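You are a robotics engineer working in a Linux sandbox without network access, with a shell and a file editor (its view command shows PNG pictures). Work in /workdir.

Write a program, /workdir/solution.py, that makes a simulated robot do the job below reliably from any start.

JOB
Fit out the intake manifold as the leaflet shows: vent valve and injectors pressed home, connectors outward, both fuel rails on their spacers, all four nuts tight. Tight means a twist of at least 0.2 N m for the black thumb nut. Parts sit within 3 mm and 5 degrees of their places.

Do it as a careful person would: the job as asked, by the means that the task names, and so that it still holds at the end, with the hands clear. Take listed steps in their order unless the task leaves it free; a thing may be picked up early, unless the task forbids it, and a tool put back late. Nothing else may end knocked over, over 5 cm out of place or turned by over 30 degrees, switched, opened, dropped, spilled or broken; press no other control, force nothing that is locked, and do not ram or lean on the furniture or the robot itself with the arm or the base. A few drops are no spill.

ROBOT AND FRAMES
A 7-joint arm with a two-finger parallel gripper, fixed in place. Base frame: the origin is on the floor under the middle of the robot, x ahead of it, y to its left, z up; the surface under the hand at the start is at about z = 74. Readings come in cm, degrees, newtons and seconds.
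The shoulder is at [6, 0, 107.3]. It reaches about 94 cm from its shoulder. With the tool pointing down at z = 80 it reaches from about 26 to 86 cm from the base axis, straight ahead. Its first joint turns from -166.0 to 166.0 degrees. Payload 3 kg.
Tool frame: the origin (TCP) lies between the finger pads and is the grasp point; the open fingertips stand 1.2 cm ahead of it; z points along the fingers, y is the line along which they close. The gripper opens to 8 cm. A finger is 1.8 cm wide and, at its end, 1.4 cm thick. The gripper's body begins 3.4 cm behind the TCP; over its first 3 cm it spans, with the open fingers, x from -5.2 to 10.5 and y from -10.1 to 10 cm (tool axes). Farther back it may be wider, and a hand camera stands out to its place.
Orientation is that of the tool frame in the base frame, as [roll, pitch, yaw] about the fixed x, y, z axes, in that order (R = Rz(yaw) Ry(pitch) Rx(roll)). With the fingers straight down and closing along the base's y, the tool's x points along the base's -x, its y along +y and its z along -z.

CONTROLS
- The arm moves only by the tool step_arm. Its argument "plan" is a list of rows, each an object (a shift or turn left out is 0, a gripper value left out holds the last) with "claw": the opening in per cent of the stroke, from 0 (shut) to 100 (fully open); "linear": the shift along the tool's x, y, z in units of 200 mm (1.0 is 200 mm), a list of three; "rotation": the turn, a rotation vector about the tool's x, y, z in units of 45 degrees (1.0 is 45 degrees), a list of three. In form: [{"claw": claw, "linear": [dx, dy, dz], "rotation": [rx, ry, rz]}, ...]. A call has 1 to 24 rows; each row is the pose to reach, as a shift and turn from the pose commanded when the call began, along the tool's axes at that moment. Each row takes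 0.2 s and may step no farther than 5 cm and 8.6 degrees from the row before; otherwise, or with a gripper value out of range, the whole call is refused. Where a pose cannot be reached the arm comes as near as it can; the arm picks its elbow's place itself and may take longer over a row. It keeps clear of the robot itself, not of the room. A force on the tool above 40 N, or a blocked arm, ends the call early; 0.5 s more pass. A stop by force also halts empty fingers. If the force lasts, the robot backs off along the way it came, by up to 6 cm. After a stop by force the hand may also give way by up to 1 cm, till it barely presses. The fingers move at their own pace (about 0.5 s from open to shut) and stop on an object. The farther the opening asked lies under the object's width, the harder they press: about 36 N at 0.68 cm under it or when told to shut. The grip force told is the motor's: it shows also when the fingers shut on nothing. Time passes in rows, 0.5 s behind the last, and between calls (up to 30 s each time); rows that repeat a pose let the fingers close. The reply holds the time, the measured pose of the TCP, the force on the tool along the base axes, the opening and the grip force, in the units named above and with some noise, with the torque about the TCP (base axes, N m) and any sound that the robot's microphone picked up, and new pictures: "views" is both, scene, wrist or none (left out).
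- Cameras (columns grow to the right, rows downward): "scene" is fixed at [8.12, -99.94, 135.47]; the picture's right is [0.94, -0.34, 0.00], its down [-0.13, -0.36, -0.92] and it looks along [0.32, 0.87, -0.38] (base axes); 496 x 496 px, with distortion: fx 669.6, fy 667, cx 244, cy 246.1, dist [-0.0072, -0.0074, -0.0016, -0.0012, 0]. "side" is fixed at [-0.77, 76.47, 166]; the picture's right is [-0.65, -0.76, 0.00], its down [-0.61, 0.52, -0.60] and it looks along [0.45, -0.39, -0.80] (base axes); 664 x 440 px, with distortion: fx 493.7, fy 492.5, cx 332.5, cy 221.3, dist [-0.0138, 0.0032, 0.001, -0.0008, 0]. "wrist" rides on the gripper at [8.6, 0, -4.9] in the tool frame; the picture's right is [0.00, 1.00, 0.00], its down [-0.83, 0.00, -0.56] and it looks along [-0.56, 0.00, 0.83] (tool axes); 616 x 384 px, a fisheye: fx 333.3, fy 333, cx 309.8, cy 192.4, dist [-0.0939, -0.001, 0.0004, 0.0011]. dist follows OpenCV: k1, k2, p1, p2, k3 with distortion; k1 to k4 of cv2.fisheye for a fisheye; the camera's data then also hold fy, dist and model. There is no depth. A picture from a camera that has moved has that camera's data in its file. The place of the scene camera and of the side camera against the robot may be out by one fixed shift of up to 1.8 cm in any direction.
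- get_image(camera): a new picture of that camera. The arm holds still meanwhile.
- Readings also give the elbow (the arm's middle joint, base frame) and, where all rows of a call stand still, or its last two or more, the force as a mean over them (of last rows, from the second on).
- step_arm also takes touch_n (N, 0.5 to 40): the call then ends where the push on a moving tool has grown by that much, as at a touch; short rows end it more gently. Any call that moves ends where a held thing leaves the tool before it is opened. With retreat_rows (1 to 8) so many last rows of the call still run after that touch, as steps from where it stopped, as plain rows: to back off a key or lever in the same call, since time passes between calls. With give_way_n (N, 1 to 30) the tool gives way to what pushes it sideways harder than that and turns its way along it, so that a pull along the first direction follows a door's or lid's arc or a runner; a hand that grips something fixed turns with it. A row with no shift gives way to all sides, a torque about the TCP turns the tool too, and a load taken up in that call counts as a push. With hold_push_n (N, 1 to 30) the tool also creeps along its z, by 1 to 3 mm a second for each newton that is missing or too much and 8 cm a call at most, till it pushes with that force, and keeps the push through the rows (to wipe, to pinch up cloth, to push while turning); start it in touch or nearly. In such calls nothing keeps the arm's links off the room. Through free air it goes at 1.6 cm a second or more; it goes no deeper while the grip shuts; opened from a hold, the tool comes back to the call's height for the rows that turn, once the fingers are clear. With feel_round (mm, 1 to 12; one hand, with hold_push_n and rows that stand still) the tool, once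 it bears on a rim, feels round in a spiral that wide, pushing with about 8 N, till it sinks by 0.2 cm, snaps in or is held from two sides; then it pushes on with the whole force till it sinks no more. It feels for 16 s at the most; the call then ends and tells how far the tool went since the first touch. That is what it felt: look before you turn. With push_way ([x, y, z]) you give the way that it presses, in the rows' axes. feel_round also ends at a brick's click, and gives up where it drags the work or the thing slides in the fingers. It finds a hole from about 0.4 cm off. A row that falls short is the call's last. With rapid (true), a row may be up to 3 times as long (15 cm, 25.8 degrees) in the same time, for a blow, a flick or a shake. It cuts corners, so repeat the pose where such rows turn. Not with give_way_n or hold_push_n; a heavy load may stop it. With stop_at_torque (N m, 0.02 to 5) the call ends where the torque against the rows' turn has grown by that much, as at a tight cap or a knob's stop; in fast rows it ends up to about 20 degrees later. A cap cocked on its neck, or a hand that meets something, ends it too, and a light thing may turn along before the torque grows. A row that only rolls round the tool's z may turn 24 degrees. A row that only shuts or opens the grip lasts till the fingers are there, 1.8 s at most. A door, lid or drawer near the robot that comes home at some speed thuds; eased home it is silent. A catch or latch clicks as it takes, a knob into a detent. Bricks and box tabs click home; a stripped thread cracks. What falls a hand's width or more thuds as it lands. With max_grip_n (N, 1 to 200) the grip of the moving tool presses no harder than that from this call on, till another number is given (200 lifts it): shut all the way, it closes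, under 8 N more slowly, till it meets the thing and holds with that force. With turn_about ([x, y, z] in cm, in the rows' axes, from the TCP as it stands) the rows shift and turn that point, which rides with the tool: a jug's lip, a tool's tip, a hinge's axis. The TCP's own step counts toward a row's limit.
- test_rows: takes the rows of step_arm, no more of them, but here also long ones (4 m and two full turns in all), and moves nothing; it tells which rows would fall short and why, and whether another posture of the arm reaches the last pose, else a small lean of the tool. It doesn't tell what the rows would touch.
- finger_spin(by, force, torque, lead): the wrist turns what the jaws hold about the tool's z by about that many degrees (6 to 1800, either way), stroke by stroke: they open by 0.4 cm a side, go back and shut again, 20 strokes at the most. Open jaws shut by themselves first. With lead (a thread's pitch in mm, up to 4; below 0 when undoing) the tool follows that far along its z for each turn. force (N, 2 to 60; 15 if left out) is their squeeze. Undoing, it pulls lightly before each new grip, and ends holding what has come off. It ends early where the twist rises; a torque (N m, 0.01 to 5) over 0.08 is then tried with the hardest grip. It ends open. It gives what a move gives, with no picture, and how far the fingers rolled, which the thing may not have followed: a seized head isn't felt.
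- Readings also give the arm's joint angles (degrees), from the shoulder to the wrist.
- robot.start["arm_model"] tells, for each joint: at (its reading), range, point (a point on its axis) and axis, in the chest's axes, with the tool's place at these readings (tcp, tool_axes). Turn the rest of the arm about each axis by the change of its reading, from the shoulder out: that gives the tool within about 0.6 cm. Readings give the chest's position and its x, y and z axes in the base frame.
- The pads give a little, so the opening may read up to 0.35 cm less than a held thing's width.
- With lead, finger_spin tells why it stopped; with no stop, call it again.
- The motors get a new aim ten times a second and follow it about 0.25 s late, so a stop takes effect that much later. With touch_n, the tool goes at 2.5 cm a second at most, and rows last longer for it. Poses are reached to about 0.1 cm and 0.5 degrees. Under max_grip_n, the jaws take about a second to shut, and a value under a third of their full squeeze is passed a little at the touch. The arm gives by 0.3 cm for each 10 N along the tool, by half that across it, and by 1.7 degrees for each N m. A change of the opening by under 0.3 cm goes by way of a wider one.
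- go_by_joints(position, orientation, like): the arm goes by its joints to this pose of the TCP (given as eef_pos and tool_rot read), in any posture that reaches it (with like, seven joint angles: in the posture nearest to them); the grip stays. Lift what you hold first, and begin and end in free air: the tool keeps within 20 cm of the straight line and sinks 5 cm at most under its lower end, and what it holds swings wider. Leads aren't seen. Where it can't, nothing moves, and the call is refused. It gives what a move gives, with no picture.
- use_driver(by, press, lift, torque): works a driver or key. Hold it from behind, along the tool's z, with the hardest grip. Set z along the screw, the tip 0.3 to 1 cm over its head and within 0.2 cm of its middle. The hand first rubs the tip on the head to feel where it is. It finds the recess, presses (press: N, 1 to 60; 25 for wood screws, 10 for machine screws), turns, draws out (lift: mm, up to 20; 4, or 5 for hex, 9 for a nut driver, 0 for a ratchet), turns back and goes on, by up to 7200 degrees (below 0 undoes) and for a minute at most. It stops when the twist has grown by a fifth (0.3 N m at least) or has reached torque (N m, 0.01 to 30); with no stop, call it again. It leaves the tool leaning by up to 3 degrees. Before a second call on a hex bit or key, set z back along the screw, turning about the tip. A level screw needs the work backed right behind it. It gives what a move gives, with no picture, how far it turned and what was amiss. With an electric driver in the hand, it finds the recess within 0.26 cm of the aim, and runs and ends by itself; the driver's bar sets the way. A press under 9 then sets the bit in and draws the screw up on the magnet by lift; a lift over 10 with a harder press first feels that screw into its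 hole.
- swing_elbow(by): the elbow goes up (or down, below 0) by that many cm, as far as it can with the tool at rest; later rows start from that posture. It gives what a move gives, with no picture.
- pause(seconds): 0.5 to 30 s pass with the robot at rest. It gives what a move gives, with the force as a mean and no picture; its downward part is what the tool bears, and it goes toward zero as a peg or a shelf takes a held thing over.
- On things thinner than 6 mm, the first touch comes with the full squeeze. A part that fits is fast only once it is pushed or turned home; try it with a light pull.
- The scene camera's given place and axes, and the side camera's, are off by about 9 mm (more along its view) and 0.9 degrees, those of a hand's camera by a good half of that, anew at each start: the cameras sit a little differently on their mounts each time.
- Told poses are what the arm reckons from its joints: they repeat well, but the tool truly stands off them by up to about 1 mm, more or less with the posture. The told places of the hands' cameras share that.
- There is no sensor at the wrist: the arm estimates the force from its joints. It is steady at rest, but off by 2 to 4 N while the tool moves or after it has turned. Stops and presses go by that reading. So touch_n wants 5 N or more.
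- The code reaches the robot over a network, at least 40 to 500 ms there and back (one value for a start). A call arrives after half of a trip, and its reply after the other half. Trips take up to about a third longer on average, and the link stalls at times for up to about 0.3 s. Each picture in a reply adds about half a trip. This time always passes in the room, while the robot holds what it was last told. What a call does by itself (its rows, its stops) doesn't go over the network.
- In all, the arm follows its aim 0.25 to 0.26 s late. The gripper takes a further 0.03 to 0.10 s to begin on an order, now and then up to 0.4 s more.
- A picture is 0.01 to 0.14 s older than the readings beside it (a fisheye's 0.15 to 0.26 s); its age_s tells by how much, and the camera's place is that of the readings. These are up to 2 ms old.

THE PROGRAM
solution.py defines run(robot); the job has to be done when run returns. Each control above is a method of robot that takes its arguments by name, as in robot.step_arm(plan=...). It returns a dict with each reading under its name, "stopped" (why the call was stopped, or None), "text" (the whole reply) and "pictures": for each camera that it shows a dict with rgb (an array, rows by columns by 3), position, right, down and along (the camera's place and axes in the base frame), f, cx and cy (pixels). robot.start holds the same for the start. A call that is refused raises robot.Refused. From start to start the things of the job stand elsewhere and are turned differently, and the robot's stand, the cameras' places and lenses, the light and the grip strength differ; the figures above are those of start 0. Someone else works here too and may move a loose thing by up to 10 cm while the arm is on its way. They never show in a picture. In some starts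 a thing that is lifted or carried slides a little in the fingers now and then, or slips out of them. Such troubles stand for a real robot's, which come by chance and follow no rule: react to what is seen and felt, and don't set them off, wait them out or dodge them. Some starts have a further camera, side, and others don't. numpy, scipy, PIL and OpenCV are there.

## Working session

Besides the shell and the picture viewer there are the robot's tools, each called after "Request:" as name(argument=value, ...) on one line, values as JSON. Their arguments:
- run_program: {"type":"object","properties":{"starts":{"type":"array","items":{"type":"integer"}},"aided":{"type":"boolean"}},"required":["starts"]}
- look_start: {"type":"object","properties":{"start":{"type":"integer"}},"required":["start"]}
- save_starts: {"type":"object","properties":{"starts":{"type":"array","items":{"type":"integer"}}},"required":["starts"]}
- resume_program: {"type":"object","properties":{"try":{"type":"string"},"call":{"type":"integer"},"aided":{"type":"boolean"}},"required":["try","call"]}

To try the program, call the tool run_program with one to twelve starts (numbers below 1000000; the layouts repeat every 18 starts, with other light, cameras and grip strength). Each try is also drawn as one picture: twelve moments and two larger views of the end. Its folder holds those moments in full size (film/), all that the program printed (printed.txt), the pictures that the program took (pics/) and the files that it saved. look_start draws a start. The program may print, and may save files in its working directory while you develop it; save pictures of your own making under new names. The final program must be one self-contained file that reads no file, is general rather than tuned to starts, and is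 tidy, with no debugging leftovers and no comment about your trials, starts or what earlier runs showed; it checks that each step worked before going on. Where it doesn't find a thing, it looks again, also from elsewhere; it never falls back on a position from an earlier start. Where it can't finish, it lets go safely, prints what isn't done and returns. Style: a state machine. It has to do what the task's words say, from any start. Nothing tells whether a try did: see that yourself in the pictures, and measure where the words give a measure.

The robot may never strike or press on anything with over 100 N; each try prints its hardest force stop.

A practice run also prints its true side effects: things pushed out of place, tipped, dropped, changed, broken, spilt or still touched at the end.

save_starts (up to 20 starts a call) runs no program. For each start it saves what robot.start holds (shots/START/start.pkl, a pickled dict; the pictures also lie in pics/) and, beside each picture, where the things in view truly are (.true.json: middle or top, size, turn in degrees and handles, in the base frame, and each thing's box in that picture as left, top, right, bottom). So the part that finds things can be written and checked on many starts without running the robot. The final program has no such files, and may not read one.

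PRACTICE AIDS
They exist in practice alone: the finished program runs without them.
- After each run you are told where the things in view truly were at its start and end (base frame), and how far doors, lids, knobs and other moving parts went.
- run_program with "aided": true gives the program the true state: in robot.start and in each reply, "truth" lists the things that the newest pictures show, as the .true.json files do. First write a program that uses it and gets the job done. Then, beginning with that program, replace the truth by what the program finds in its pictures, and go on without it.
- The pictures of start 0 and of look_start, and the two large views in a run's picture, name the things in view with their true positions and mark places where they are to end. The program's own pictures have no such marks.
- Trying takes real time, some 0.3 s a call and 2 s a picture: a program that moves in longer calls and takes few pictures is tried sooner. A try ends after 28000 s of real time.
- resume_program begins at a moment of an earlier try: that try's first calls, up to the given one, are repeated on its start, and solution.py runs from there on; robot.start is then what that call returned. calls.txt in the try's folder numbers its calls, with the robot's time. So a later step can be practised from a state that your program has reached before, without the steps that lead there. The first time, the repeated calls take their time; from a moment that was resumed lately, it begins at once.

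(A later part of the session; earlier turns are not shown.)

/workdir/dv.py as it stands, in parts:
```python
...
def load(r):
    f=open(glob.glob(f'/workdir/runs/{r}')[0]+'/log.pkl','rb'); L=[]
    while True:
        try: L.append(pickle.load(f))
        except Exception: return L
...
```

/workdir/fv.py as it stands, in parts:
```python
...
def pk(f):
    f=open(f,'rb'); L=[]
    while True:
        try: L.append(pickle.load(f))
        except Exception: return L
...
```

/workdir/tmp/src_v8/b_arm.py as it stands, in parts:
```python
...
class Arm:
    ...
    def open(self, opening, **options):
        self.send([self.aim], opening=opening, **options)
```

```bash
cd /workdir && cat src/i_job.py src/b_arm.py
```

```text
# -------------------------------------------------------------------------------- job

State = enum.Enum("State", "LOCATE SURVEY CHOOSE PICK SEARCH MOVE_ASIDE SHOVE RIGHT FIT TIGHTEN CHECK ADJUST RECOVER LEAVE DONE")

MISCOUNTS = (ArithmeticError, LookupError, ValueError, cv2.error)  # what a picture with too little in it may lead to
SURVEY_TARGETS = [(-12, -12), (-35, -5), (-28, 22), (0, 20), (28, 22), (38, -5), (14, -12)]  # about the manifold


class Job:
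    """The state machine. Each state is a method that returns the next one."""

    def __init__(self, robot):
        self.robot, self.arm, self.steps = robot, Arm(robot), leaflet_steps()
        self.hand = self.world = self.planner = None
        self.thing = self.grasp = None  # the part being dealt with, and how it is to be taken
        self.bound_for = []             # the seats it may go to; none if it is only to be moved
        self.unchecked = []             # parts whose seats are to be looked at
        self.inspected = False          # whether all that the rails will cover has been looked at once more
        self.gone_over = False          # whether all nuts have been tried once more
        self.views = []
        self.surveys = 0
        self.tries = collections.Counter()  # how often each state was entered since a seat was last filled

    def run(self):
        state = State.LOCATE
        while state is not State.DONE:
            note("==", state.name, self.thing.shape.name if self.thing else "", job=self)  #dev
            self.tries[state] += 1
            self.listen()
            try:
                state = getattr(self, state.name.lower())()
            except (Setback, self.robot.Refused, *MISCOUNTS) as trouble:
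                note("SETBACK", trouble)  #dev
                state = State.DONE if state is State.LEAVE or not self.hand else State.RECOVER
        undone = collections.Counter(seat.shape.name for step in self.steps for seat in step if not seat.sound)
        print("Not done: " + ", ".join(f"{n} x {name}" for name, n in undone.items()) if undone else "The manifold is fitted out.")

    @property
    def seats(self):
        """The empty seats of the leaflet's first step that has any."""
        return next(filter(None, ([seat for seat in step if not seat.done] for step in self.steps)), [])

    @property
    def home(self):
        return self.world.frame @ self.thing.seat.pose

    def listen(self):
        """A snap tells that the valve or injector nearest the hand has gone home, a pop that it has come loose."""
        while self.arm.sounds and self.world:
            sound, place = self.arm.sounds.pop(0)
            seat = min(self.steps[0] + self.steps[1], key=lambda s: norm(level(self.world.frame(s.pose.p) - place)))
            seat.fast = sound == "snap"

    def overlook(self, target, distance, turned, lean):
        """A picture from high above the bench, where nothing is in the way."""
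        for more in (0, 10, 20, 30, 40):
            goal = viewpoint(target, distance, heading(target - self.arm.chain.shoulder) + turned, lean + more)
            path = self.arm.sweep(goal)[0]
            if path:
                self.arm.glide(path, opening=8, rest=2, look=True)
                break
        return self.arm.picture()

    def candidates(self):
        """Parts worth taking next, the most urgent first, each with the seats it may go to and the cost allowed."""
        def gap(thing, others):
            return clearance([Pose(thing.middle - 2 * UP)], PROBE, others, 30.0)[0]

        world, seats, coming, small = self.world, self.seats, [], []
        for step in self.steps:
            coming = coming + [seat for seat in step if not seat.done]
            for thing in world.loose(step[0].shape) if coming and step[0].shape is not RAIL else ():
                small.append(thing)
                if thing.hemmed is None:
                    thing.hemmed = self.planner.hemmed_in(thing, coming)
        due = sorted(world.loose(seats[0].shape), key=lambda t: gap(t, [world.casting]))
        yield from ((t, [], np.inf) for t in small if t.hemmed and t not in due)
        yield from ((t, seats, np.inf) for t in due if t.hemmed)
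        yield from ((t, seats, limit) for limit in (CARRY, np.inf) for t in due if not t.hemmed)
        yield from ((t, [], np.inf) for t in small if due and t not in due and gap(t, due) < 6)

    def locate(self):
        """Finds the manifold and, by it, how the camera sits on the hand."""
        arm, foot = self.arm, level(self.arm.chain.shoulder) + BENCH_HEIGHT * UP
        for azimuth in sorted((0, 40, -40, 80, -80), key=lambda a: abs(a - heading(arm.pose.p - foot))):
            frame, _ = find_manifold(self.overlook(foot + turn(UP, azimuth) @ EX * 50, 50, 0, 15))
            if frame:
                views = [self.overlook(frame.p, 46, 0, 10)]
                frame, count = find_manifold(views[0])
                if count > 6:
                    break
        else:
            raise Setback("the manifold is not in sight")
        across = wrap(heading(frame.R[:, 1]) - heading(frame.p - foot))
        views += [self.overlook(frame(6.5 * UP), 34, turned, lean) for turned, lean in ((-80, 25), (85, 25), (165, 15), (across, 42))]
        frame, mount = align(frame, views)
        self.world = World(frame)
        self.hand = Hand(arm, Sight(self.world, views[0]))
        self.planner = self.hand.planner
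        self.views = views + [self.overlook(frame([u, v, 0]), 38, 0, 8) for u, v in SURVEY_TARGETS]
        for view in self.views:
            view.remount(mount)
        arm.mount = self.hand.sight.calibrate(self.views, mount)
        return State.SURVEY

    def survey(self):
        """Takes stock of the bench, each time from other places. A part that is missing may be in a seat."""
        self.surveys += 1
        self.thing = None
        if not self.views:
            turned, spread = (45, -45)[self.surveys % 2], (1.0, 0.8, 1.25)[self.surveys % 3]
            self.views = [self.hand.look(self.world.frame([spread * u, spread * v, 2]), 36, side * turned, 15)
                          for side in (1, -1) for u, v in SURVEY_TARGETS[::side]]
        views, self.views = self.views, []
        self.hand.surveyor.take_stock(views)
        self.unchecked += [Thing(seat.shape, self.world.frame @ seat.pose, seat=seat)
                           for seat in self.seats if not self.world.loose(seat.shape)]
        return State.CHOOSE

    def choose(self):
        """Settles on what to do next."""
        if self.seats and self.seats[0].shape is RAIL and not self.inspected:
            covered = [np.sign(rail.seat.pose.p[1]) for rail in self.world.fitted(RAIL)]
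            self.unchecked += [t for t in self.world.things if t.seat and np.sign(t.seat.pose.p[1]) not in covered]
            self.inspected = True
        if not self.seats and not self.gone_over:
            self.unchecked, self.gone_over = self.world.fitted(NUT), True
            for nut in self.unchecked:
                nut.seat.fast = False
        if self.unchecked:
            self.thing = min(self.unchecked, key=lambda t: norm(t.middle - self.arm.pose.p))
            self.unchecked.remove(self.thing)
            return State.CHECK
        if not self.seats or self.tries[State.PICK] > 25:
            return State.LEAVE
        for self.thing, self.bound_for, limit in self.candidates():
            self.grasp = self.planner.grasp(self.thing, self.bound_for, limit)
            if self.grasp:
                return State.PICK
        return State.SURVEY if self.tries[State.SURVEY] < 3 else State.LEAVE

    def pick(self):
        """Looks at the part from close by, since it may have been moved, and takes it."""
        hand, planner, thing = self.hand, self.planner, self.thing
        planner.failed.append(self.grasp.pose)
        if not hand.confirm(thing, hand.approach(thing, self.grasp)):
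            return State.SEARCH
        planner.failed.remove(self.grasp.pose)
        grasp = planner.grasp(thing, self.bound_for)
        if not grasp:
            return State.CHOOSE
        note("grasp c%.1f w%.1f/%.1f" % (grasp.cost, grasp.width, grasp.opening), grasp.direct, tool=grasp.pose)  #dev
        planner.failed.append(grasp.pose)
        as_planned = hand.pick(thing, grasp)
        if as_planned:
            planner.failed.remove(grasp.pose)
        if is_shoved(thing, grasp):
            return State.SHOVE
        hand.lift()
        return State.RIGHT if grasp.direct and as_planned else State.MOVE_ASIDE

    def search(self):
        """Finds the part anew, about where it was last."""
        self.world.things = self.world.others(self.thing)
        found = self.hand.search(self.thing.shape, self.thing.middle)
        return State.CHOOSE if found or self.tries[State.SURVEY] >= 3 else State.SURVEY

    def move_aside(self):
        self.hand.put_down()
        return State.SEARCH

    def shove(self):
        self.hand.shove()
        return State.SEARCH

    def right(self):
        for _ in range(4):
            cost, degrees = self.planner.righting(self.thing, self.hand.hold, self.seats)
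            if degrees is None:
                break
            self.hand.right(degrees)
        return State.FIT

    def fit(self):
        hand, arm, thing = self.hand, self.arm, self.thing
        for _ in range(3):
            placing = self.planner.placing(thing, hand.hold, self.seats)
            if not np.isfinite(placing.cost):
                break
            note("placing c%.1f" % placing.cost, placing.seat.pose.p, tool=placing.pose)  #dev
            goal, seat = hand.line_up(placing), placing.seat
            went_in = hand.lay(goal) if thing.shape is RAIL else hand.insert(goal, seat)
            note("home", went_in, np.round(arm.pose.p - goal.p, 2), *[s for s, _ in arm.sounds])  #dev
            if went_in:
                thing.seat = seat
                hand.release()
                return State.TIGHTEN if thing.shape is NUT else State.CHECK
            hand.shift((goal.p[2] + seat.depth + 2.4 - arm.aim.p[2]) * UP, step=0.5)
            self.planner.failed.append(goal)
        return State.MOVE_ASIDE

    def tighten(self):
        self.thing.seat.fast = self.hand.tighten(self.thing, self.home)
        return State.CHECK

    def check(self):
        """Looks at a fitted part, and has it put right if it is not fast, home, upright and facing outward."""
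        thing, seat, shape, home = self.thing, self.thing.seat, self.thing.shape, self.home
        known, was_done = thing in self.world.things, seat.done
        if not self.hand.measure(thing, home):
            thing.seat, seat.done, seat.sound, seat.fast = None, False, False, False
            return State.SEARCH if known else State.CHOOSE
        if not known:
            self.world.things.append(thing)
        rise = (thing.pose(shape.points) - home(shape.points))[:, 2]
        askew = not shape.round and angle(level(thing.pose.R[:, 1]), home.R[:, 1]) > 2.7 + 0.35 * seat.corrections
        seat.sound = rise.mean() < 0.2 and rise.max() < 0.6 and not askew and (seat.fast or shape in (SPACER, RAIL))
        seat.done = seat.sound or seat.corrections >= 4
        if seat.done:
            if not was_done:
                self.tries.clear()
            return State.CHOOSE
        seat.corrections += 1
        if shape is RAIL or (rise.mean() > 0.5 and seat.corrections == 3):
            thing.seat = None
            return State.CHOOSE
        return State.TIGHTEN if shape is NUT else State.ADJUST

    def adjust(self):
        self.hand.adjust(self.thing, self.home)
        self.thing.seat.fast = True
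        return State.CHECK

    def recover(self):
        """Gets the hand clear and empty, and finds again the part that it dealt with."""
        hand, arm, thing = self.hand, self.arm, self.thing
        if self.tries[State.RECOVER] > 12:
            return State.LEAVE
        if hand.part and arm.gap > EMPTY:
            arm.grip()
            if arm.gap > EMPTY:
                arm.move(arm.aim.shifted(2 * UP), step=0.7)
                return State.MOVE_ASIDE
        if hand.part:
            hand.release()
            self.inspected &= thing.shape is not RAIL
            below = [seat for seat in self.bound_for if norm(level(self.world.frame(seat.pose.p) - thing.pose.p)) < 1.5]
            thing.seat = below[0] if below else None
        else:
            if arm.squeeze > 2:
                arm.open(arm.gap + 2 * SLACK)
            arm.move(arm.aim.shifted(-4 * arm.aim.axis), step=1.5)
        return State.CHOOSE if not thing else State.CHECK if thing.seat else State.SEARCH

    def leave(self):
        """Sets down what the hand may still hold, and takes it clear of the work."""
        if self.hand.part:
            self.arm.move(self.arm.aim.shifted((self.world.bench - self.arm.aim.p[2]) * UP), step=0.4, touch_n=7)
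            self.hand.release()
        self.hand.travel(self.planner.viewpoint(self.world.frame.p, 45), opening=8, rest=2)
        return State.DONE


def run(robot):
    Job(robot).run()
# -------------------------------------------------------------------------------- arm

class Setback(Exception):
    """A step did not work out."""


class Kinematics:
    """The arm's chain, for many postures at a time. Angles are in degrees."""

    def __init__(self, start):
        model = start["arm_model"]
        chest = Pose(start["chest position"], np.array(start["chest axes"]).T)
        self.zero = np.array(model["at"])
        self.low, self.high = np.array(model["range"], float).T
        self.low[[1, 3]] = -60, 29  # the upper arm is not to lean far back, nor the elbow to pass its full stretch
        self.points = chest(model["point"])
        self.axes = unit(np.array(model["axis"]) @ chest.R.T)
        self.tool = chest @ Pose(model["tcp"], Rotation.from_matrix(np.array(model["tool_axes"]).T).as_matrix())
        self.shoulder = self.points[0]
        self.cross = np.cross(np.eye(3), self.axes[:, None])

    def forward(self, q):
        """Tool positions and axes, and each joint's point and axis."""
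        a = np.radians(np.atleast_2d(q) - self.zero)[:, :, None, None]
        steps = np.eye(3) + np.sin(a) * self.cross + (1 - np.cos(a)) * (self.cross @ self.cross)
        R, t, points, axes = np.tile(np.eye(3), (len(a), 1, 1)), 0, [], []
        for j in range(7):
            points.append(R @ self.points[j] + t)
            axes.append(R @ self.axes[j])
            R = R @ steps[:, j]
            t = points[j] - R @ self.points[j]
        return R @ self.tool.p + t, R @ self.tool.R, np.stack(points, 1), np.stack(axes, 1)

    def inverse(self, poses, seeds=None):
        """Postures for these poses, and how strained each is (infinite where out of reach)."""
        p, R = stack(poses)
        if seeds is None:
            q = np.tile([0.0, 20, 0, 115, 0, 45, 0], (len(p), 1))
            q[:, 0] = heading(p - 20 * R[:, :, 2] - self.shoulder)
            rest = np.swapaxes(self.forward(q)[1], 1, 2) @ R
            roll = np.degrees(np.arctan2(rest[:, 1, 0] - rest[:, 0, 1], rest[:, 0, 0] + rest[:, 1, 1]))
            middle = (self.low[6] + self.high[6]) / 2
            q[:, 6] = middle + wrap(roll - middle)
        else:
            q = np.array(np.broadcast_to(seeds, (len(p), 7)), float)
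        ease = np.array([1, 1, 0.3, 1, 1, 1, 1.0])
        for _ in range(30):
            at, now, points, axes = self.forward(q)
            miss = np.c_[(p - at) / 30, Rotation.from_matrix(R @ np.swapaxes(now, 1, 2)).as_rotvec()]
            if np.abs(miss).max() < 2e-4:
                break
            J = np.concatenate([np.cross(axes, at[:, None] - points) / 30, axes], 2)
            A = np.swapaxes(J, 1, 2) @ (J * ease[:, None]) + 2e-4 * np.eye(6)
            step = np.degrees(ease * (J @ np.linalg.solve(A, miss[..., None]))[..., 0])
            q += step * np.minimum(1, 20 / (np.abs(step).max(1, keepdims=True) + 1e-9))
            q[:, 3] = np.maximum(q[:, 3], self.low[3])
        spare = np.outer(4 + 8 * np.cos(np.radians(q[:, 4])) ** 2, np.arange(7) == 3)  # won by swinging the folded elbow out
        room = np.minimum(q - self.low, self.high + spare - q)
        strain = np.sum(np.maximum(0, 1 - room / 30) ** 2, 1) + ramp(q[:, 3] - self.high[3], -6, 6)
        return q, np.where((np.abs(miss).max(1) < 2e-3) & (room.min(1) > 6), strain, np.inf)


class Arm:
    """Sends the tool along poses given in the base frame, and keeps the latest readings."""

    def __init__(self, robot):
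        self.robot = robot
        self.chain = Kinematics(robot.start)
        self.mount = Pose()
        self.sounds = []  # snaps and pops not yet attended to, each with the tool's place
        self.read(robot.start)
        self.aim = self.pose

    def read(self, reply):
        self.pose = Pose(reply["eef_pos"], Rotation.from_euler("xyz", reply["tool_rot"], degrees=True).as_matrix())
        self.joints = np.array(reply["joint angles"], float)
        self.force = np.array(reply.get("mean force", reply["wrist_force"]), float)
        self.torque = np.array(reply["torque"], float)
        self.gap = reply["finger_gap"]
        self.squeeze = reply["grip_force"]
        self.width = self.gap + 0.0013 * self.squeeze  # allowing for the pads' give
        self.stopped = reply["stopped"] or next((key for key in reply if key.startswith("out of reach")), None)
        self.sounds += [(sound, self.pose.p) for sound in re.findall("snap|pop", reply.get("heard") or "")]
        picture = reply.get("pictures", {}).get("wrist")
        self.view = View(picture, self.pose, self.gap, self.mount) if picture else None

    def call(self, control, **arguments):
        """Any control that leaves the tool at a pose of its own choosing."""
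        reply = getattr(self.robot, control)(**arguments)
        self.read(reply)
        self.aim = self.pose
        return reply

    def picture(self):
        if self.view is None:
            picture = self.robot.get_image(camera="wrist")["pictures"]["wrist"]
            self.view = View(picture, self.pose, self.gap, self.mount)
        return self.view

    def send(self, rows, opening=None, look=False, **options):
        """One row for each pose. Tells whether all rows ran."""
        while rows:
            count = len(rows) if len(rows) <= 24 else min(24, len(rows) - 3)
            batch, rows, start = rows[:count], rows[count:], self.aim
            plan = [{"linear": (start.local(o.p) / 20).round(6).tolist(),
                     "rotation": (rotvec(start.R.T @ o.R) / 45).round(6).tolist()} for o in batch]
            if opening is not None:
                plan[0]["claw"] = float(np.clip(opening / 8 * 100, 0, 100))
            self.read(self.robot.step_arm(plan=plan, views="wrist" if look and not rows else "none", **options))
            free = not rows and norm(self.force) < 4 and batch[-1].apart(self.pose)[0] > 0.25
            self.aim = self.pose if free or self.stopped or "hold_push_n" in options else batch[-1]
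            if self.stopped:
                return False
        return True

    def move(self, *poses, step=4.5, rest=0, **options):
        """Straight from pose to pose, by step cm a row at the most, then so many rows at rest."""
        rows, last = [], self.aim
        for pose in poses:
            distance, degrees = last.apart(pose)
            count = int(np.ceil(max(distance / step, degrees / 8.3, 1e-6)))
            rows += [last.toward(pose, (k + 1) / count) for k in range(count)]
            last = pose
        return self.send(rows + [last] * rest, **options)

    def glide(self, path, step=4.7, rest=0, **options):
        """Along a finely divided path, easing in and out and round its corners."""
        path = [self.aim] + path
        ways = np.diff(stack(path)[0], axis=0)
        bends = np.r_[0, norm(np.diff(ways / (norm(ways)[:, None] + 0.05), axis=0)) ** 2]
        cost = [max(d / step, a / 8.2) for d, a in (a.apart(b) for a, b in zip(path, path[1:]))]
        done = np.r_[0, np.cumsum(cost + 0.3 * (bends + np.roll(bends, -1)) + 1e-9)]
        pace = np.r_[0.55, np.ones(max(0, int(np.ceil(done[-1] - 1.35)))), 0.6, 0.2]
        marks = np.interp(np.cumsum(pace) / pace.sum() * done[-1], done, np.arange(len(path)))
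        rows = [path[int(m)].toward(path[min(int(m) + 1, len(path) - 1)], m % 1) for m in marks[:-1]]
        return self.send(rows + [path[-1]] * (1 + rest), **options)

    def sweep(self, goal):
        """A path to goal as the joints would go, rising evenly, and its postures; no path if goal is out of reach."""
        q, strain = self.chain.inverse([self.aim, goal])
        q[0, 6] = self.joints[6] + wrap(q[0, 6] - self.joints[6])
        postures = np.linspace(*q, 50)
        p, R = self.chain.forward(postures)[:2]
        p[:, 2] = np.linspace(self.aim.p[2], goal.p[2], 50)
        return ([self.aim, *map(Pose, p[1:-1], R[1:-1]), goal] if np.isfinite(strain[1]) else None), postures

    def leap(self, pose, posture):
        """Goes to a pose by the joints, if the arm can."""
        with contextlib.suppress(self.robot.Refused):
            self.call("go_by_joints", position=pose.p.tolist(), like=posture.tolist(),
                      orientation=Rotation.from_matrix(pose.R).as_euler("xyz", degrees=True).tolist())

    def raise_elbow(self):
        if abs(self.joints[2]) > 25:
            with contextlib.suppress(self.robot.Refused):
                self.call("swing_elbow", by=12)

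    def grip(self, force=200, **options):
        self.send([self.aim], opening=0, max_grip_n=force, **options)

    def open(self, opening, **options):
        self.send([self.aim], opening=opening, **options)
```

```bash
cd /workdir; cat src/c_shapes.py
```

```text
# ----------------------------------------------------------------------------- shapes

YELLOW, BRASS, RED, BLUE, GREEN, BLACK, METAL, BRIGHT, WOOD, PAPER, MAT, OTHER = range(12)


def evidence(rgb):
    """How much balanced colours look like each of the materials above, from 0 to 1."""
    r, g, b = np.moveaxis(rgb, -1, 0)
    top, least = np.maximum(np.maximum(r, g), b) + 10, np.minimum(np.minimum(r, g), b)
    warm, teal, gold = (r - b) / top, (g - r) / top, (g - b) / top
    tint = np.maximum(abs(warm), abs(teal))
    return np.stack([
        ramp(gold, 0.22, 0.42) * ramp(teal, 0.12, 0),
        ramp(gold, 0.14, 0.26) * ramp(warm, -0.02, 0.1) * ramp(teal, -0.45, -0.3),
        ramp(teal, -0.3, -0.55) * ramp(gold, 0.3, 0.15),
        ramp(gold, -0.1, -0.28) * ramp(warm, -0.25, -0.45),
        ramp(gold, 0.1, 0.22) * ramp(teal, 0.1, 0.25),
        ramp(top, 130, 90) * ramp(tint, 0.26, 0.15),
        ramp(top, 60, 130) * ramp(tint, 0.28, 0.12),
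        ramp(least, 40, 280),
        ramp(least, 80, 120) * ramp(warm, 0.04, 0.1) * ramp(gold, 0.3, 0.2),
        ramp(least, 80, 130) * ramp(tint, 0.22, 0.12),
        ramp(teal, 0.14, 0.24) * ramp(abs(gold), 0.2, 0.12),
        0 * top], -1)


class Shape:
    """A thing's outside, made of turned outlines and blocks.

    turned: (x, y, [(radius, z, material up to here), ...]), from the foot round to the top
    blocks: (middle, half sizes, material)
    rods:   (middle, half length, radius), the bulk of the turned parts for keeping clear
    """

    def __init__(self, name, turned=(), blocks=(), rods=(), key=OTHER, rests=(), grain=0.25):
        self.name, self.key, self.grain = name, key, grain
        self.round = not blocks
        self.bands = np.array([(x, y, *a[:2], b[0], b[1] + 1e-3 * (a[1] == b[1]), b[2])
                               for x, y, line in turned for a, b in zip(line, line[1:])]).reshape(-1, 7)
        self.blocks = np.array([(*middle, *half, material) for middle, half, material in blocks]).reshape(-1, 7)
        self.solids = np.array([(*middle, *half, 0) for middle, half, _ in blocks]
                               + [(*middle, 0, 0, half, radius) for middle, half, radius in rods])
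        self.boxes = np.c_[self.solids[:, :3], self.solids[:, 3:6] + self.solids[:, 6:] * [1, 1, 0]]
        self.rims, self.skin = [], []
        for band in self.bands:
            self.cover_band(*band)
        for block in self.blocks:
            self.cover_block(block[:3], block[3:6], block[6])
        self.rims, self.skin = np.unique(np.round(self.rims, 2), axis=0), np.array(self.skin)
        self.points = self.rims[:, :3]
        self.middle = (self.points.min(0) + self.points.max(0)) / 2
        self.height, self.radius = self.points[:, 2].max(), self.points[:, 0].max()
        self.core = self.middle * UP
        marked = self.skin[self.skin[:, 6] == key, :3]
        self.mark = marked.mean(0) if len(marked) else self.middle
        self.rests = [np.eye(3), *rests]

    def cover_band(self, x, y, r0, z0, r1, z1, material):
        for r, z in ((r0, z0), (r1, z1)):
            self.rims += [(x + r * c, y + r * s, z, -s, c, 0) for c, s, _ in circle(4 * int(1.6 * r / self.grain + 1)) if r]
        length = np.hypot(r1 - r0, z1 - z0)
        count = int(length * (r0 + r1) * np.pi / (2 * self.grain) ** 2) + 1
        for k in range(count):
            t, c, s = (k + 0.5) / count, np.cos(2.4 * len(self.skin)), np.sin(2.4 * len(self.skin))
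            r, out = r0 + t * (r1 - r0), (z1 - z0) / length
            self.skin.append((x + r * c, y + r * s, z0 + t * (z1 - z0), out * c, out * s, (r0 - r1) / length, material))

    def cover_block(self, middle, half, material):
        def steps(size, pitch):
            count = int(2 * size / pitch) + 1
            return ((np.arange(count) + 0.5) / count * 2 - 1) * size

        for k in range(3):
            (a, b, c), (ha, hb, hc) = np.roll(np.eye(3), k, 0), np.roll(half, k)
            for side in (-1, 1):
                self.rims += [(*(middle + t * a + side * hb * b + other * hc * c), *a)
                              for other in (-1, 1) for t in steps(ha, min(self.grain, ha / 2))]
                self.skin += [(*(middle + side * ha * a + s * b + t * c), *(side * a), material)
                              for s in steps(hb, 2.2 * self.grain) for t in steps(hc, 2.2 * self.grain)]

    def aspects(self):
        """Some points of the skin, directions all round, and how much each point tells when seen from each."""
        skin, ways = self.skin[::len(self.skin) // 130 + 1], sphere(200)
        share = np.bincount(skin[:, 6].astype(int))[skin[:, 6].astype(int)]
        shown = [self.cast(eye, unit(skin[:, :3] - eye))[0] > norm(skin[:, :3] - eye) - 0.1 for eye in self.middle + 40 * ways]
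        return skin, ways, shown * ramp(ways @ skin[:, 3:6].T, 0.1, 0.7) / np.sqrt(share)

    def outline(self, eye):
        """Points, with directions, on all rims and on the flanks of turned parts as seen from eye."""
        found = [self.rims]
        for x, y, r0, z0, r1, z1, _ in self.bands:
            away = eye[:2] - (x, y)
            share = (r0 + (r1 - r0) * (eye[2] - z0) / (z1 - z0)) / (norm(away) + 1e-9)
            count = int(abs(z1 - z0) / self.grain + 0.7)
            if abs(share) < 1 and count:
                t = (np.arange(count)[:, None] + 0.5) / count
                for a in np.arctan2(away[1], away[0]) + np.arccos(share) * np.array([-1, 1]):
                    foot, top = (np.array([x + r * np.cos(a), y + r * np.sin(a), z]) for r, z in ((r0, z0), (r1, z1)))
                    found.append(np.c_[foot + t * (top - foot), np.tile(unit(top - foot), (count, 1))])
        found = np.concatenate(found)
        return found[:, :3], found[:, 3:]

    def cast(self, eye, rays):
        """How far each ray goes until it meets the shape, and which material it meets."""
        x, y, r0, z0, r1, z1, material = self.bands.T
        dx, dy, dz = rays.T[:, :, None]
        slope = (r1 - r0) / (z1 - z0)
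        radius, x, y = r0 + slope * (eye[2] - z0), eye[0] - x, eye[1] - y
        a, b = dx ** 2 + dy ** 2 - (slope * dz) ** 2 + 1e-12, x * dx + y * dy - radius * slope * dz
        square = b * b - a * (x * x + y * y - radius ** 2)
        depths = [np.full((len(rays), 1), 1e5)]
        for sign in (-1, 1):
            t = (sign * np.sqrt(np.maximum(square, 0)) - b) / a
            z = eye[2] + t * dz
            depths.append(np.where((square > 0) & (t > 0) & ((z - z0) * (z - z1) <= 0), t, np.inf))
        depths.append(enter_boxes(eye - self.blocks[:, :3], rays[:, None], self.blocks[:, 3:6]))
        depths = np.concatenate(depths, 1)
        return depths.min(1), np.r_[OTHER, material, material, self.blocks[:, 6]].astype(int)[depths.argmin(1)]


def enter_boxes(eye, rays, half):
    """How far rays go until they enter boxes; all is given in the boxes' own frames."""
    inverse = 1 / (rays + 1e-12)
    middle, spread = -eye * inverse, half * abs(inverse)
    near, far = middle - spread, middle + spread
    near = np.maximum(np.maximum(near[..., 0], near[..., 1]), near[..., 2])
    far = np.minimum(np.minimum(far[..., 0], far[..., 1]), far[..., 2])
    return np.where((near < far) & (near > 0), near, np.inf)


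def slab(name, x, y, z, material):
    return Shape(name, blocks=[((0, 0, z / 2), (x / 2, y / 2, z / 2), material)], key=material, grain=0.12 * np.sqrt(x + y))


# The manifold's frame: on the bench under its middle, x from the throttle to the blind end.
PITCH, PORT_ROW, STUD_ROW = 11.18, 10.2, 7.8
PORTS = np.array([[k * PITCH, side * PORT_ROW, 6.3] for side in (-1, 1) for k in (-1.5, -0.5, 0.5, 1.5)])
POSTS = np.array([[k * PITCH, side * STUD_ROW, 9.0] for side in (-1, 1) for k in (-1, 1)])
VENT = np.array([6.0, 0.0, 10.3])
STUD_TOP = 14.3
LEDGE = np.array([20.0, 0.0, 9.0])  # the upper edge of the plenum's blind end

LYING, UPENDED = turn(EY, 90), turn(EY, 180)

MANIFOLD = Shape(
    "manifold",
    turned=[(x, y, [(1.2, z - 1.2), (1.2, z, OTHER), (bore + 0.22, z, BRIGHT), (bore, z - 0.25, BRIGHT),
                    (bore, z - 1.2, BLACK), (0, z - 1.19, BLACK)])
            for (x, y, z), bore in zip([VENT, *PORTS], [0.6] + 8 * [0.69])]
    + [(x, y, [(0.95, 1.8), (0.95, z, OTHER), (0.3, z, OTHER), (0.3, z + 0.7, OTHER), (0.3, STUD_TOP - 0.08, BRIGHT),
               (0.22, STUD_TOP, BRIGHT), (0, STUD_TOP, BRIGHT)]) for x, y, z in POSTS],
    rods=[((x, y, z - 1.2), 1.2, 1.2) for x, y, z in [*PORTS, VENT]]
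    + [((x, y, z / 2), z / 2, 0.95) for x, y, z in POSTS] + [((x, y, STUD_TOP - 3), 3, 0.3) for x, y, _ in POSTS])
CASTING = Shape(
    "casting",
    blocks=[((0, 0, 6), (20, 5, 3), METAL), ((-21.4, 0, 6), (1.4, 2.7, 2.7), METAL)]
    + [((0, side * 9.8, 1), (21.1, 2.5, 1.05), METAL) for side in (-1, 1)]
    + [((x, np.sign(y) * at, top / 2 + 1), (1.85, half, top / 2 - 1), METAL)
       for x, y, _ in PORTS for at, half, top in ((6, 1, 7.3), (7.6, 0.6, 6.7), (8.8, 0.6, 5.7), (10.5, 1.1, 4.6))], grain=9)
INJECTOR = Shape(
    "injector",
    turned=[(0, 0, [(0, 0), (0.44, 0, METAL), (0.54, 0.12, METAL), (0.54, 0.35, METAL), (0.67, 0.52, GREEN),
                    (0.56, 0.7, GREEN), (0.62, 0.8, METAL), (0.62, 1.38, BLACK), (0.95, 1.38, METAL),
                    (0.95, 1.68, METAL), (0.85, 1.68, METAL), (0.85, 2.9, METAL), (0.95, 2.9, YELLOW),
                    (0.95, 4.9, YELLOW), (0.65, 5.22, YELLOW), (0.62, 5.92, BLACK), (0.67, 6.1, BLUE),
                    (0.54, 6.27, BLUE), (0.54, 6.5, METAL), (0.44, 6.6, METAL), (0, 6.6, METAL)])],
    blocks=[((0, 1.7, 3.95), (0.68, 0.93, 0.57), BLACK)],
    rods=[((0, 0, 3.3), 3.3, 0.65), ((0, 0, 3.25), 1.9, 0.95)], key=YELLOW,
    rests=[LYING @ turn(UP, roll) for roll in (-10, 90, 190)] + [turn(EX, -58)])
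VALVE = Shape(
    "vent valve",
    turned=[(0, 0, [(0, 0), (0.5, 0, BRASS), (0.55, 0.1, BRASS), (0.55, 1.08, BRASS), (0.98, 1.08, BRASS),
                    (0.98, 2.7, BRASS), (0.4, 3.08, BRASS), (0.4, 3.58, BRASS), (0.49, 3.58, BRASS),
                    (0.35, 4.17, BRASS), (0, 4.17, BRASS)])],
    rods=[((0, 0, 2.1), 2.1, 0.5), ((0, 0, 1.95), 0.87, 1.0)], key=BRASS, rests=[LYING])
SPACER = Shape(
    "spacer",
    turned=[(0, 0, [(0, 0), (0.74, 0, BLUE), (0.8, 0.06, BLUE), (0.8, 2.94, BLUE), (0.74, 3, BLUE), (0, 3, BLUE)])],
    rods=[((0, 0, 1.5), 1.5, 0.8)], key=BLUE, rests=[LYING], grain=0.18)
NUT = Shape(
    "nut",
    turned=[(0, 0, [(0, 0), (0.8, 0, BLACK), (0.8, 0.6, BLACK), (1.28, 0.65, BLACK), (1.28, 1.6, BLACK),
                    (1.18, 1.7, BLACK), (0, 1.7, BLACK)])],
    rods=[((0, 0, 0.85), 0.85, 1.3)], key=BLACK, rests=[LYING, UPENDED, turn(EY, 53)], grain=0.2)
EARS = np.array([[k * PITCH, STUD_ROW - PORT_ROW, 1.6] for k in (-1, 1)])
RAIL = Shape(
    "fuel rail",
    turned=[(x, y, [(0.38, z), (1.0, z, RED), (1.0, z + 0.8, RED), (0.38, z + 0.8, RED), (0.38, z, RED)])
            for x, y, z in EARS],
    blocks=[((0, 0, 1.2), (20.1, 1.06, 1.16), RED)] + [((x, y + 0.95, z + 0.4), (0.8, 0.4, 0.4), RED) for x, y, z in EARS]
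    + [((side * 20.6, 0, 1.2), (0.5, 0.6, 0.6), BLACK) for side in (-1, 1)],
    rods=[((x, y, z + 0.4), 0.4, 1.0) for x, y, z in EARS], key=RED, grain=0.4,
    rests=[turn(EX, roll) for roll in (90, 180, 270)])
RACK = slab("injector rack", 11.1, 21.6, 1.9, WOOD)
BOARD = slab("peg board", 10.7, 21.6, 0.75, WOOD)
BLOCK = slab("valve block", 4.4, 4.4, 1.8, WOOD)
LEAFLET = slab("leaflet", 42.0, 0.3, 29.7, PAPER)
LEAFLET_LEAN = 28.6
PEGS = Shape("pegs", turned=[(0, 0, [(0.25, 0.75), (0.25, 2.0, WOOD)])],
             rods=[((x, y, 1.0), 1.0, 0.25) for x in (-2.65, 2.65) for y in (2.7, 8.0)])
```

```bash
cd /workdir && ls runs | awk -F_start '{ if ($2 % 18 == 2) print }'; cat dr.py; cat fv.py
```

```text
005_start2
# all drops so far: where the hand was, where the part came to rest (manifold frame)
import glob,pickle,re,numpy as np,sys
np.set_printoptions(precision=1,suppress=True)
for d in sorted(glob.glob('runs/0[1-9]*')):
    if d<'runs/'+sys.argv[1]: continue
    try: txt=open(d+'/log.txt').read()
    except: continue
    if 'slipped out' not in txt: continue
    S=[]
    try:
        f=open(d+'/states.pkl','rb')
        while True: S.append(pickle.load(f))
    except Exception: pass
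    if not S: continue
    p,R=S[-1]['frame']; loc=lambda x:(np.array(x)-p)@R
    L=[]; f=open(d+'/log.pkl','rb')
    while True:
        try: x=pickle.load(f); x.pop('pictures',None); L.append(x)
        except Exception: break
    n=0
    for l in txt.split('\n'):
        m=re.match(r'  #(\d+)',l)
        if m: n=int(m[1])
        m=re.match(r'SETBACK the (.*) slipped out',l)
        if m:
            k=[i for i,x in enumerate(L) if x['n']==n][0]
            j=k
            while L[j-1]['finger_gap']<1.1: j-=1
            before=[t['centre'] for x in L[:max(1,j-1)] for t in x.get('truth') or [] if m[1] in t['name']]
            after=[t for x in L[k+2:k+14] for t in x.get('truth') or [] if m[1] in t['name'] and all(np.linalg.norm(np.array(t['centre'])-b)>0.25 for b in before)]
            print(d[5:],n,L[j]['tag'],m[1],'g%.0f'%L[j-1].get('grip_force',-1),'from',loc(L[j-1]['eef_pos']),'stop',loc(L[j]['eef_pos']),'->',(loc(after[0]['centre']),after[0]['tilt']) if after else '?')
from dv import *
# fv.py run filter(kind:name) [from:to] size cols : overlays of logged fits
SH={s.name:s for s in (INJECTOR,VALVE,SPACER,NUT,RAIL,RACK,BOARD,BLOCK,LEAFLET,PEGS)}
def pk(f):
    f=open(f,'rb'); L=[]
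    while True:
        try: L.append(pickle.load(f))
        except Exception: return L
def state(run,n):
    D=pk(f'runs/{run}/states.pkl'); d=([D[0]]+[x for x in D if x['n']<=n])[-1]
    w=World(Pose(*d['frame'])); w.mat=d['mat']; steps=leaflet_steps(); seats=sum(steps,[])
    for s,x in zip(seats,d['done']): s.done=x
    for nm,p,k in d['things']:
        w.things.append(Thing(SH[nm],Pose(*p))); w.things[-1].seat=None if k is None else seats[k]
    si=Sight.__new__(Sight); si.world=w; si.gain=d['gain']
    return w,si,Pose(*d['mount']),steps
class R0: pass
def planner(run,n):
    w,si,m,steps=state(run,n); L=pk(f'runs/{run}/log.pkl'); r=R0(); r.start=L[0]; arm=Arm(r); arm.mount=m
    arm.read([o for o in L if o['n']<=n and 'wrist_force' in o][-1]); arm.aim=arm.pose
    return w,si,arm,Planner(w,arm),steps
def desc(w,o):
    R=w.frame.R.T@o.R
    return '%s h%d p%d r%d'%(w.frame.local(o.p).round(1),heading(np.cross(R[:,1],UP)),np.degrees(np.arcsin(R[2,0])),np.degrees(np.arcsin(R[2,1])))
if __name__=='__main__':
    run=sys.argv[1]; kind,name=sys.argv[2].split(':'); a,b=map(int,sys.argv[3].split(':')); V=views(run); ims=[]
    for n,k,nm,p,R in pk(f'runs/{run}/fits.pkl'):
        if k.startswith(kind) and name in nm and a<=n<=b:
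            w,si,m,_=state(run,n); pose=Pose(p,R); sk=[t for t in w.things if t.shape.name==nm]
            for v in [v for v in V if v.n<=n][-(2 if k.startswith('check') else 1):]:
                v.remount(m); ims.append(label(overlay(si,SH[nm],pose,v,sk,int(sys.argv[4])),'%d %s'%(n,k)))
    save(mont(ims,int(sys.argv[5])))
```

```bash
cd /workdir && ls shots/2 shots/20 shots/2/pics; python3 - <<'E'
import json,glob
for s in (2,20):
    seen={}
    for f in glob.glob(f'shots/{s}/pics/*.true.json'):
        d=json.load(open(f))
        for t in (d if isinstance(d,list) else d.get('things',d)):
            seen[(t['name'],tuple(t.get('centre',t.get('middle',[0]))))]=t
    for k,t in seen.items():
        if 'spacer' in k[0] or 'manifold' in k[0]: print(s,{a:b for a,b in t.items() if a!='box'})
E
ls runs/005_start2/pics | grep png | wc -l
```

```text
shots/2:
pics
start.pkl

shots/2/pics:
000_scene.json
000_scene.png
000_scene.true.json
000_side.json
000_side.png
000_side.true.json
000_wrist.json
000_wrist.png
000_wrist.true.json

shots/20:
pics
start.pkl
2 {'name': 'rail spacer', 'centre': [56.2, 4.5, 75.5], 'size': [1.6, 1.6, 3.0], 'yaw': -76.0, 'tilt': 0, 'foot_top_z': [74.0, 77.0]}
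2 {'name': 'rail spacer', 'centre': [60.8, 3.2, 75.5], 'size': [1.6, 1.6, 3.0], 'yaw': -53.0, 'tilt': 0, 'foot_top_z': [74.0, 77.0]}
2 {'name': 'rail spacer', 'centre': [60.3, -2.5, 75.5], 'size': [1.6, 1.6, 3.0], 'yaw': 156.0, 'tilt': 0, 'foot_top_z': [74.0, 77.0]}
20 {'name': 'rail spacer', 'centre': [56.2, 4.5, 75.5], 'size': [1.6, 1.6, 3.0], 'yaw': -76.0, 'tilt': 0, 'foot_top_z': [74.0, 77.0]}
20 {'name': 'rail spacer', 'centre': [60.8, 3.2, 75.5], 'size': [1.6, 1.6, 3.0], 'yaw': -53.0, 'tilt': 0, 'foot_top_z': [74.0, 77.0]}
20 {'name': 'rail spacer', 'centre': [60.3, -2.5, 75.5], 'size': [1.6, 1.6, 3.0], 'yaw': 156.0, 'tilt': 0, 'foot_top_z': [74.0, 77.0]}
17
```

```bash
cd /workdir && python3 - <<'E'
import json,glob,pickle,numpy as np
from fv import *
L=pk('runs/005_start2/log.pkl')
seen={}
for x in L:
    for t in x.get('truth') or []:
        seen.setdefault((t['name'],tuple(t['centre'])),[t,[]])[1].append(x['n'])
for k,(t,ns) in seen.items():
    if 'spacer' in k[0] or 'manifold' in k[0] or 'board' in k[0] or 'nut' in k[0]: print({a:b for a,b in t.items() if a not in('box','boxes')},ns)
E
ls runs/005_start2/pics | grep png; cat pv.py | head -20
```

```text
{'name': 'rail spacer', 'centre': [56.2, 4.5, 75.5], 'size': [1.6, 1.6, 3.0], 'yaw': -76.0, 'tilt': 0, 'foot_top_z': [74.0, 77.0]} [0, 1, 2, 3, 4, 5, 6, 7, 8, 9, 10, 11, 12, 13, 14]
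{'name': 'rail spacer', 'centre': [60.8, 3.2, 75.5], 'size': [1.6, 1.6, 3.0], 'yaw': -53.0, 'tilt': 0, 'foot_top_z': [74.0, 77.0]} [0, 1, 2, 3, 4, 5, 6, 7, 8, 9, 10, 11, 12, 13, 14]
{'name': 'rail spacer', 'centre': [60.3, -2.5, 75.5], 'size': [1.6, 1.6, 3.0], 'yaw': 156.0, 'tilt': 0, 'foot_top_z': [74.0, 77.0]} [0, 1, 2, 3, 4, 5, 6, 7, 8, 9, 10, 11, 12, 13, 14]
{'name': 'black thumb nut', 'centre': [90.8, 14.0, 74.8], 'size': [2.6, 2.6, 1.7], 'yaw': -157.0, 'tilt': 0, 'foot_top_z': [74.0, 75.7]} [0, 1, 2, 3, 4, 5, 6, 7, 8, 9, 10, 11, 12, 13, 14]
{'name': 'black thumb nut', 'centre': [50.9, 9.9, 74.8], 'size': [2.6, 2.6, 1.7], 'yaw': -144.0, 'tilt': 0, 'foot_top_z': [74.0, 75.7]} [0, 1, 2, 3, 4, 5, 6, 7, 8, 9, 10, 11, 12, 13, 14]
{'name': 'black thumb nut', 'centre': [66.5, -3.2, 74.8], 'size': [2.6, 2.6, 1.7], 'yaw': -15.0, 'tilt': 0, 'foot_top_z': [74.0, 75.7]} [0, 1, 2, 4, 6, 7, 8, 12, 13, 14]
{'name': 'rail spacer', 'centre': [63.5, 31.2, 75.5], 'size': [1.6, 1.6, 3.0], 'yaw': 78.0, 'tilt': 0, 'foot_top_z': [74.0, 77.0]} [3, 5, 9, 10, 11]
000_scene.png
000_side.png
000_wrist.png
001_wrist.png
002_wrist.png
004_wrist.png
005_wrist.png
007_wrist.png
008_wrist.png
010_wrist.png
011_wrist.png
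012_wrist.png
014_wrist.png
015_wrist.png
017_wrist.png
018_wrist.png
019_wrist.png
from fv import *
# pv.py RUN n1,n2,.. cols [scale] : pictures with world overlay
run=sys.argv[1]; V=views(run); ims=[]
for n in map(int,sys.argv[2].split(',')):
    v=[v for v in V if v.n<=n][-1]; w,si,m,_=state(run,n); v.remount(m); k=float(sys.argv[4]) if sys.argv[4:] else 1
    im=cv2.resize(bgr(v.rgb*si.gain,.75),None,fx=k,fy=k,interpolation=cv2.INTER_CUBIC)
    for t in w.things[2:]:
        P=t.pose(t.shape.points[::3]) if t.shape is not PEGS else t.pose(t.shape.solids[:,:3]+UP)
        for p in v.project(P)*k+(k-1)/2:
            if abs(p).max()<5000: cv2.circle(im,(int(p[0]*16),int(p[1]*16)),10,(255,0,255),-1,cv2.LINE_AA,4)
    ims.append(label(im,v.n))
save(mont(ims,int(sys.argv[3])))
```

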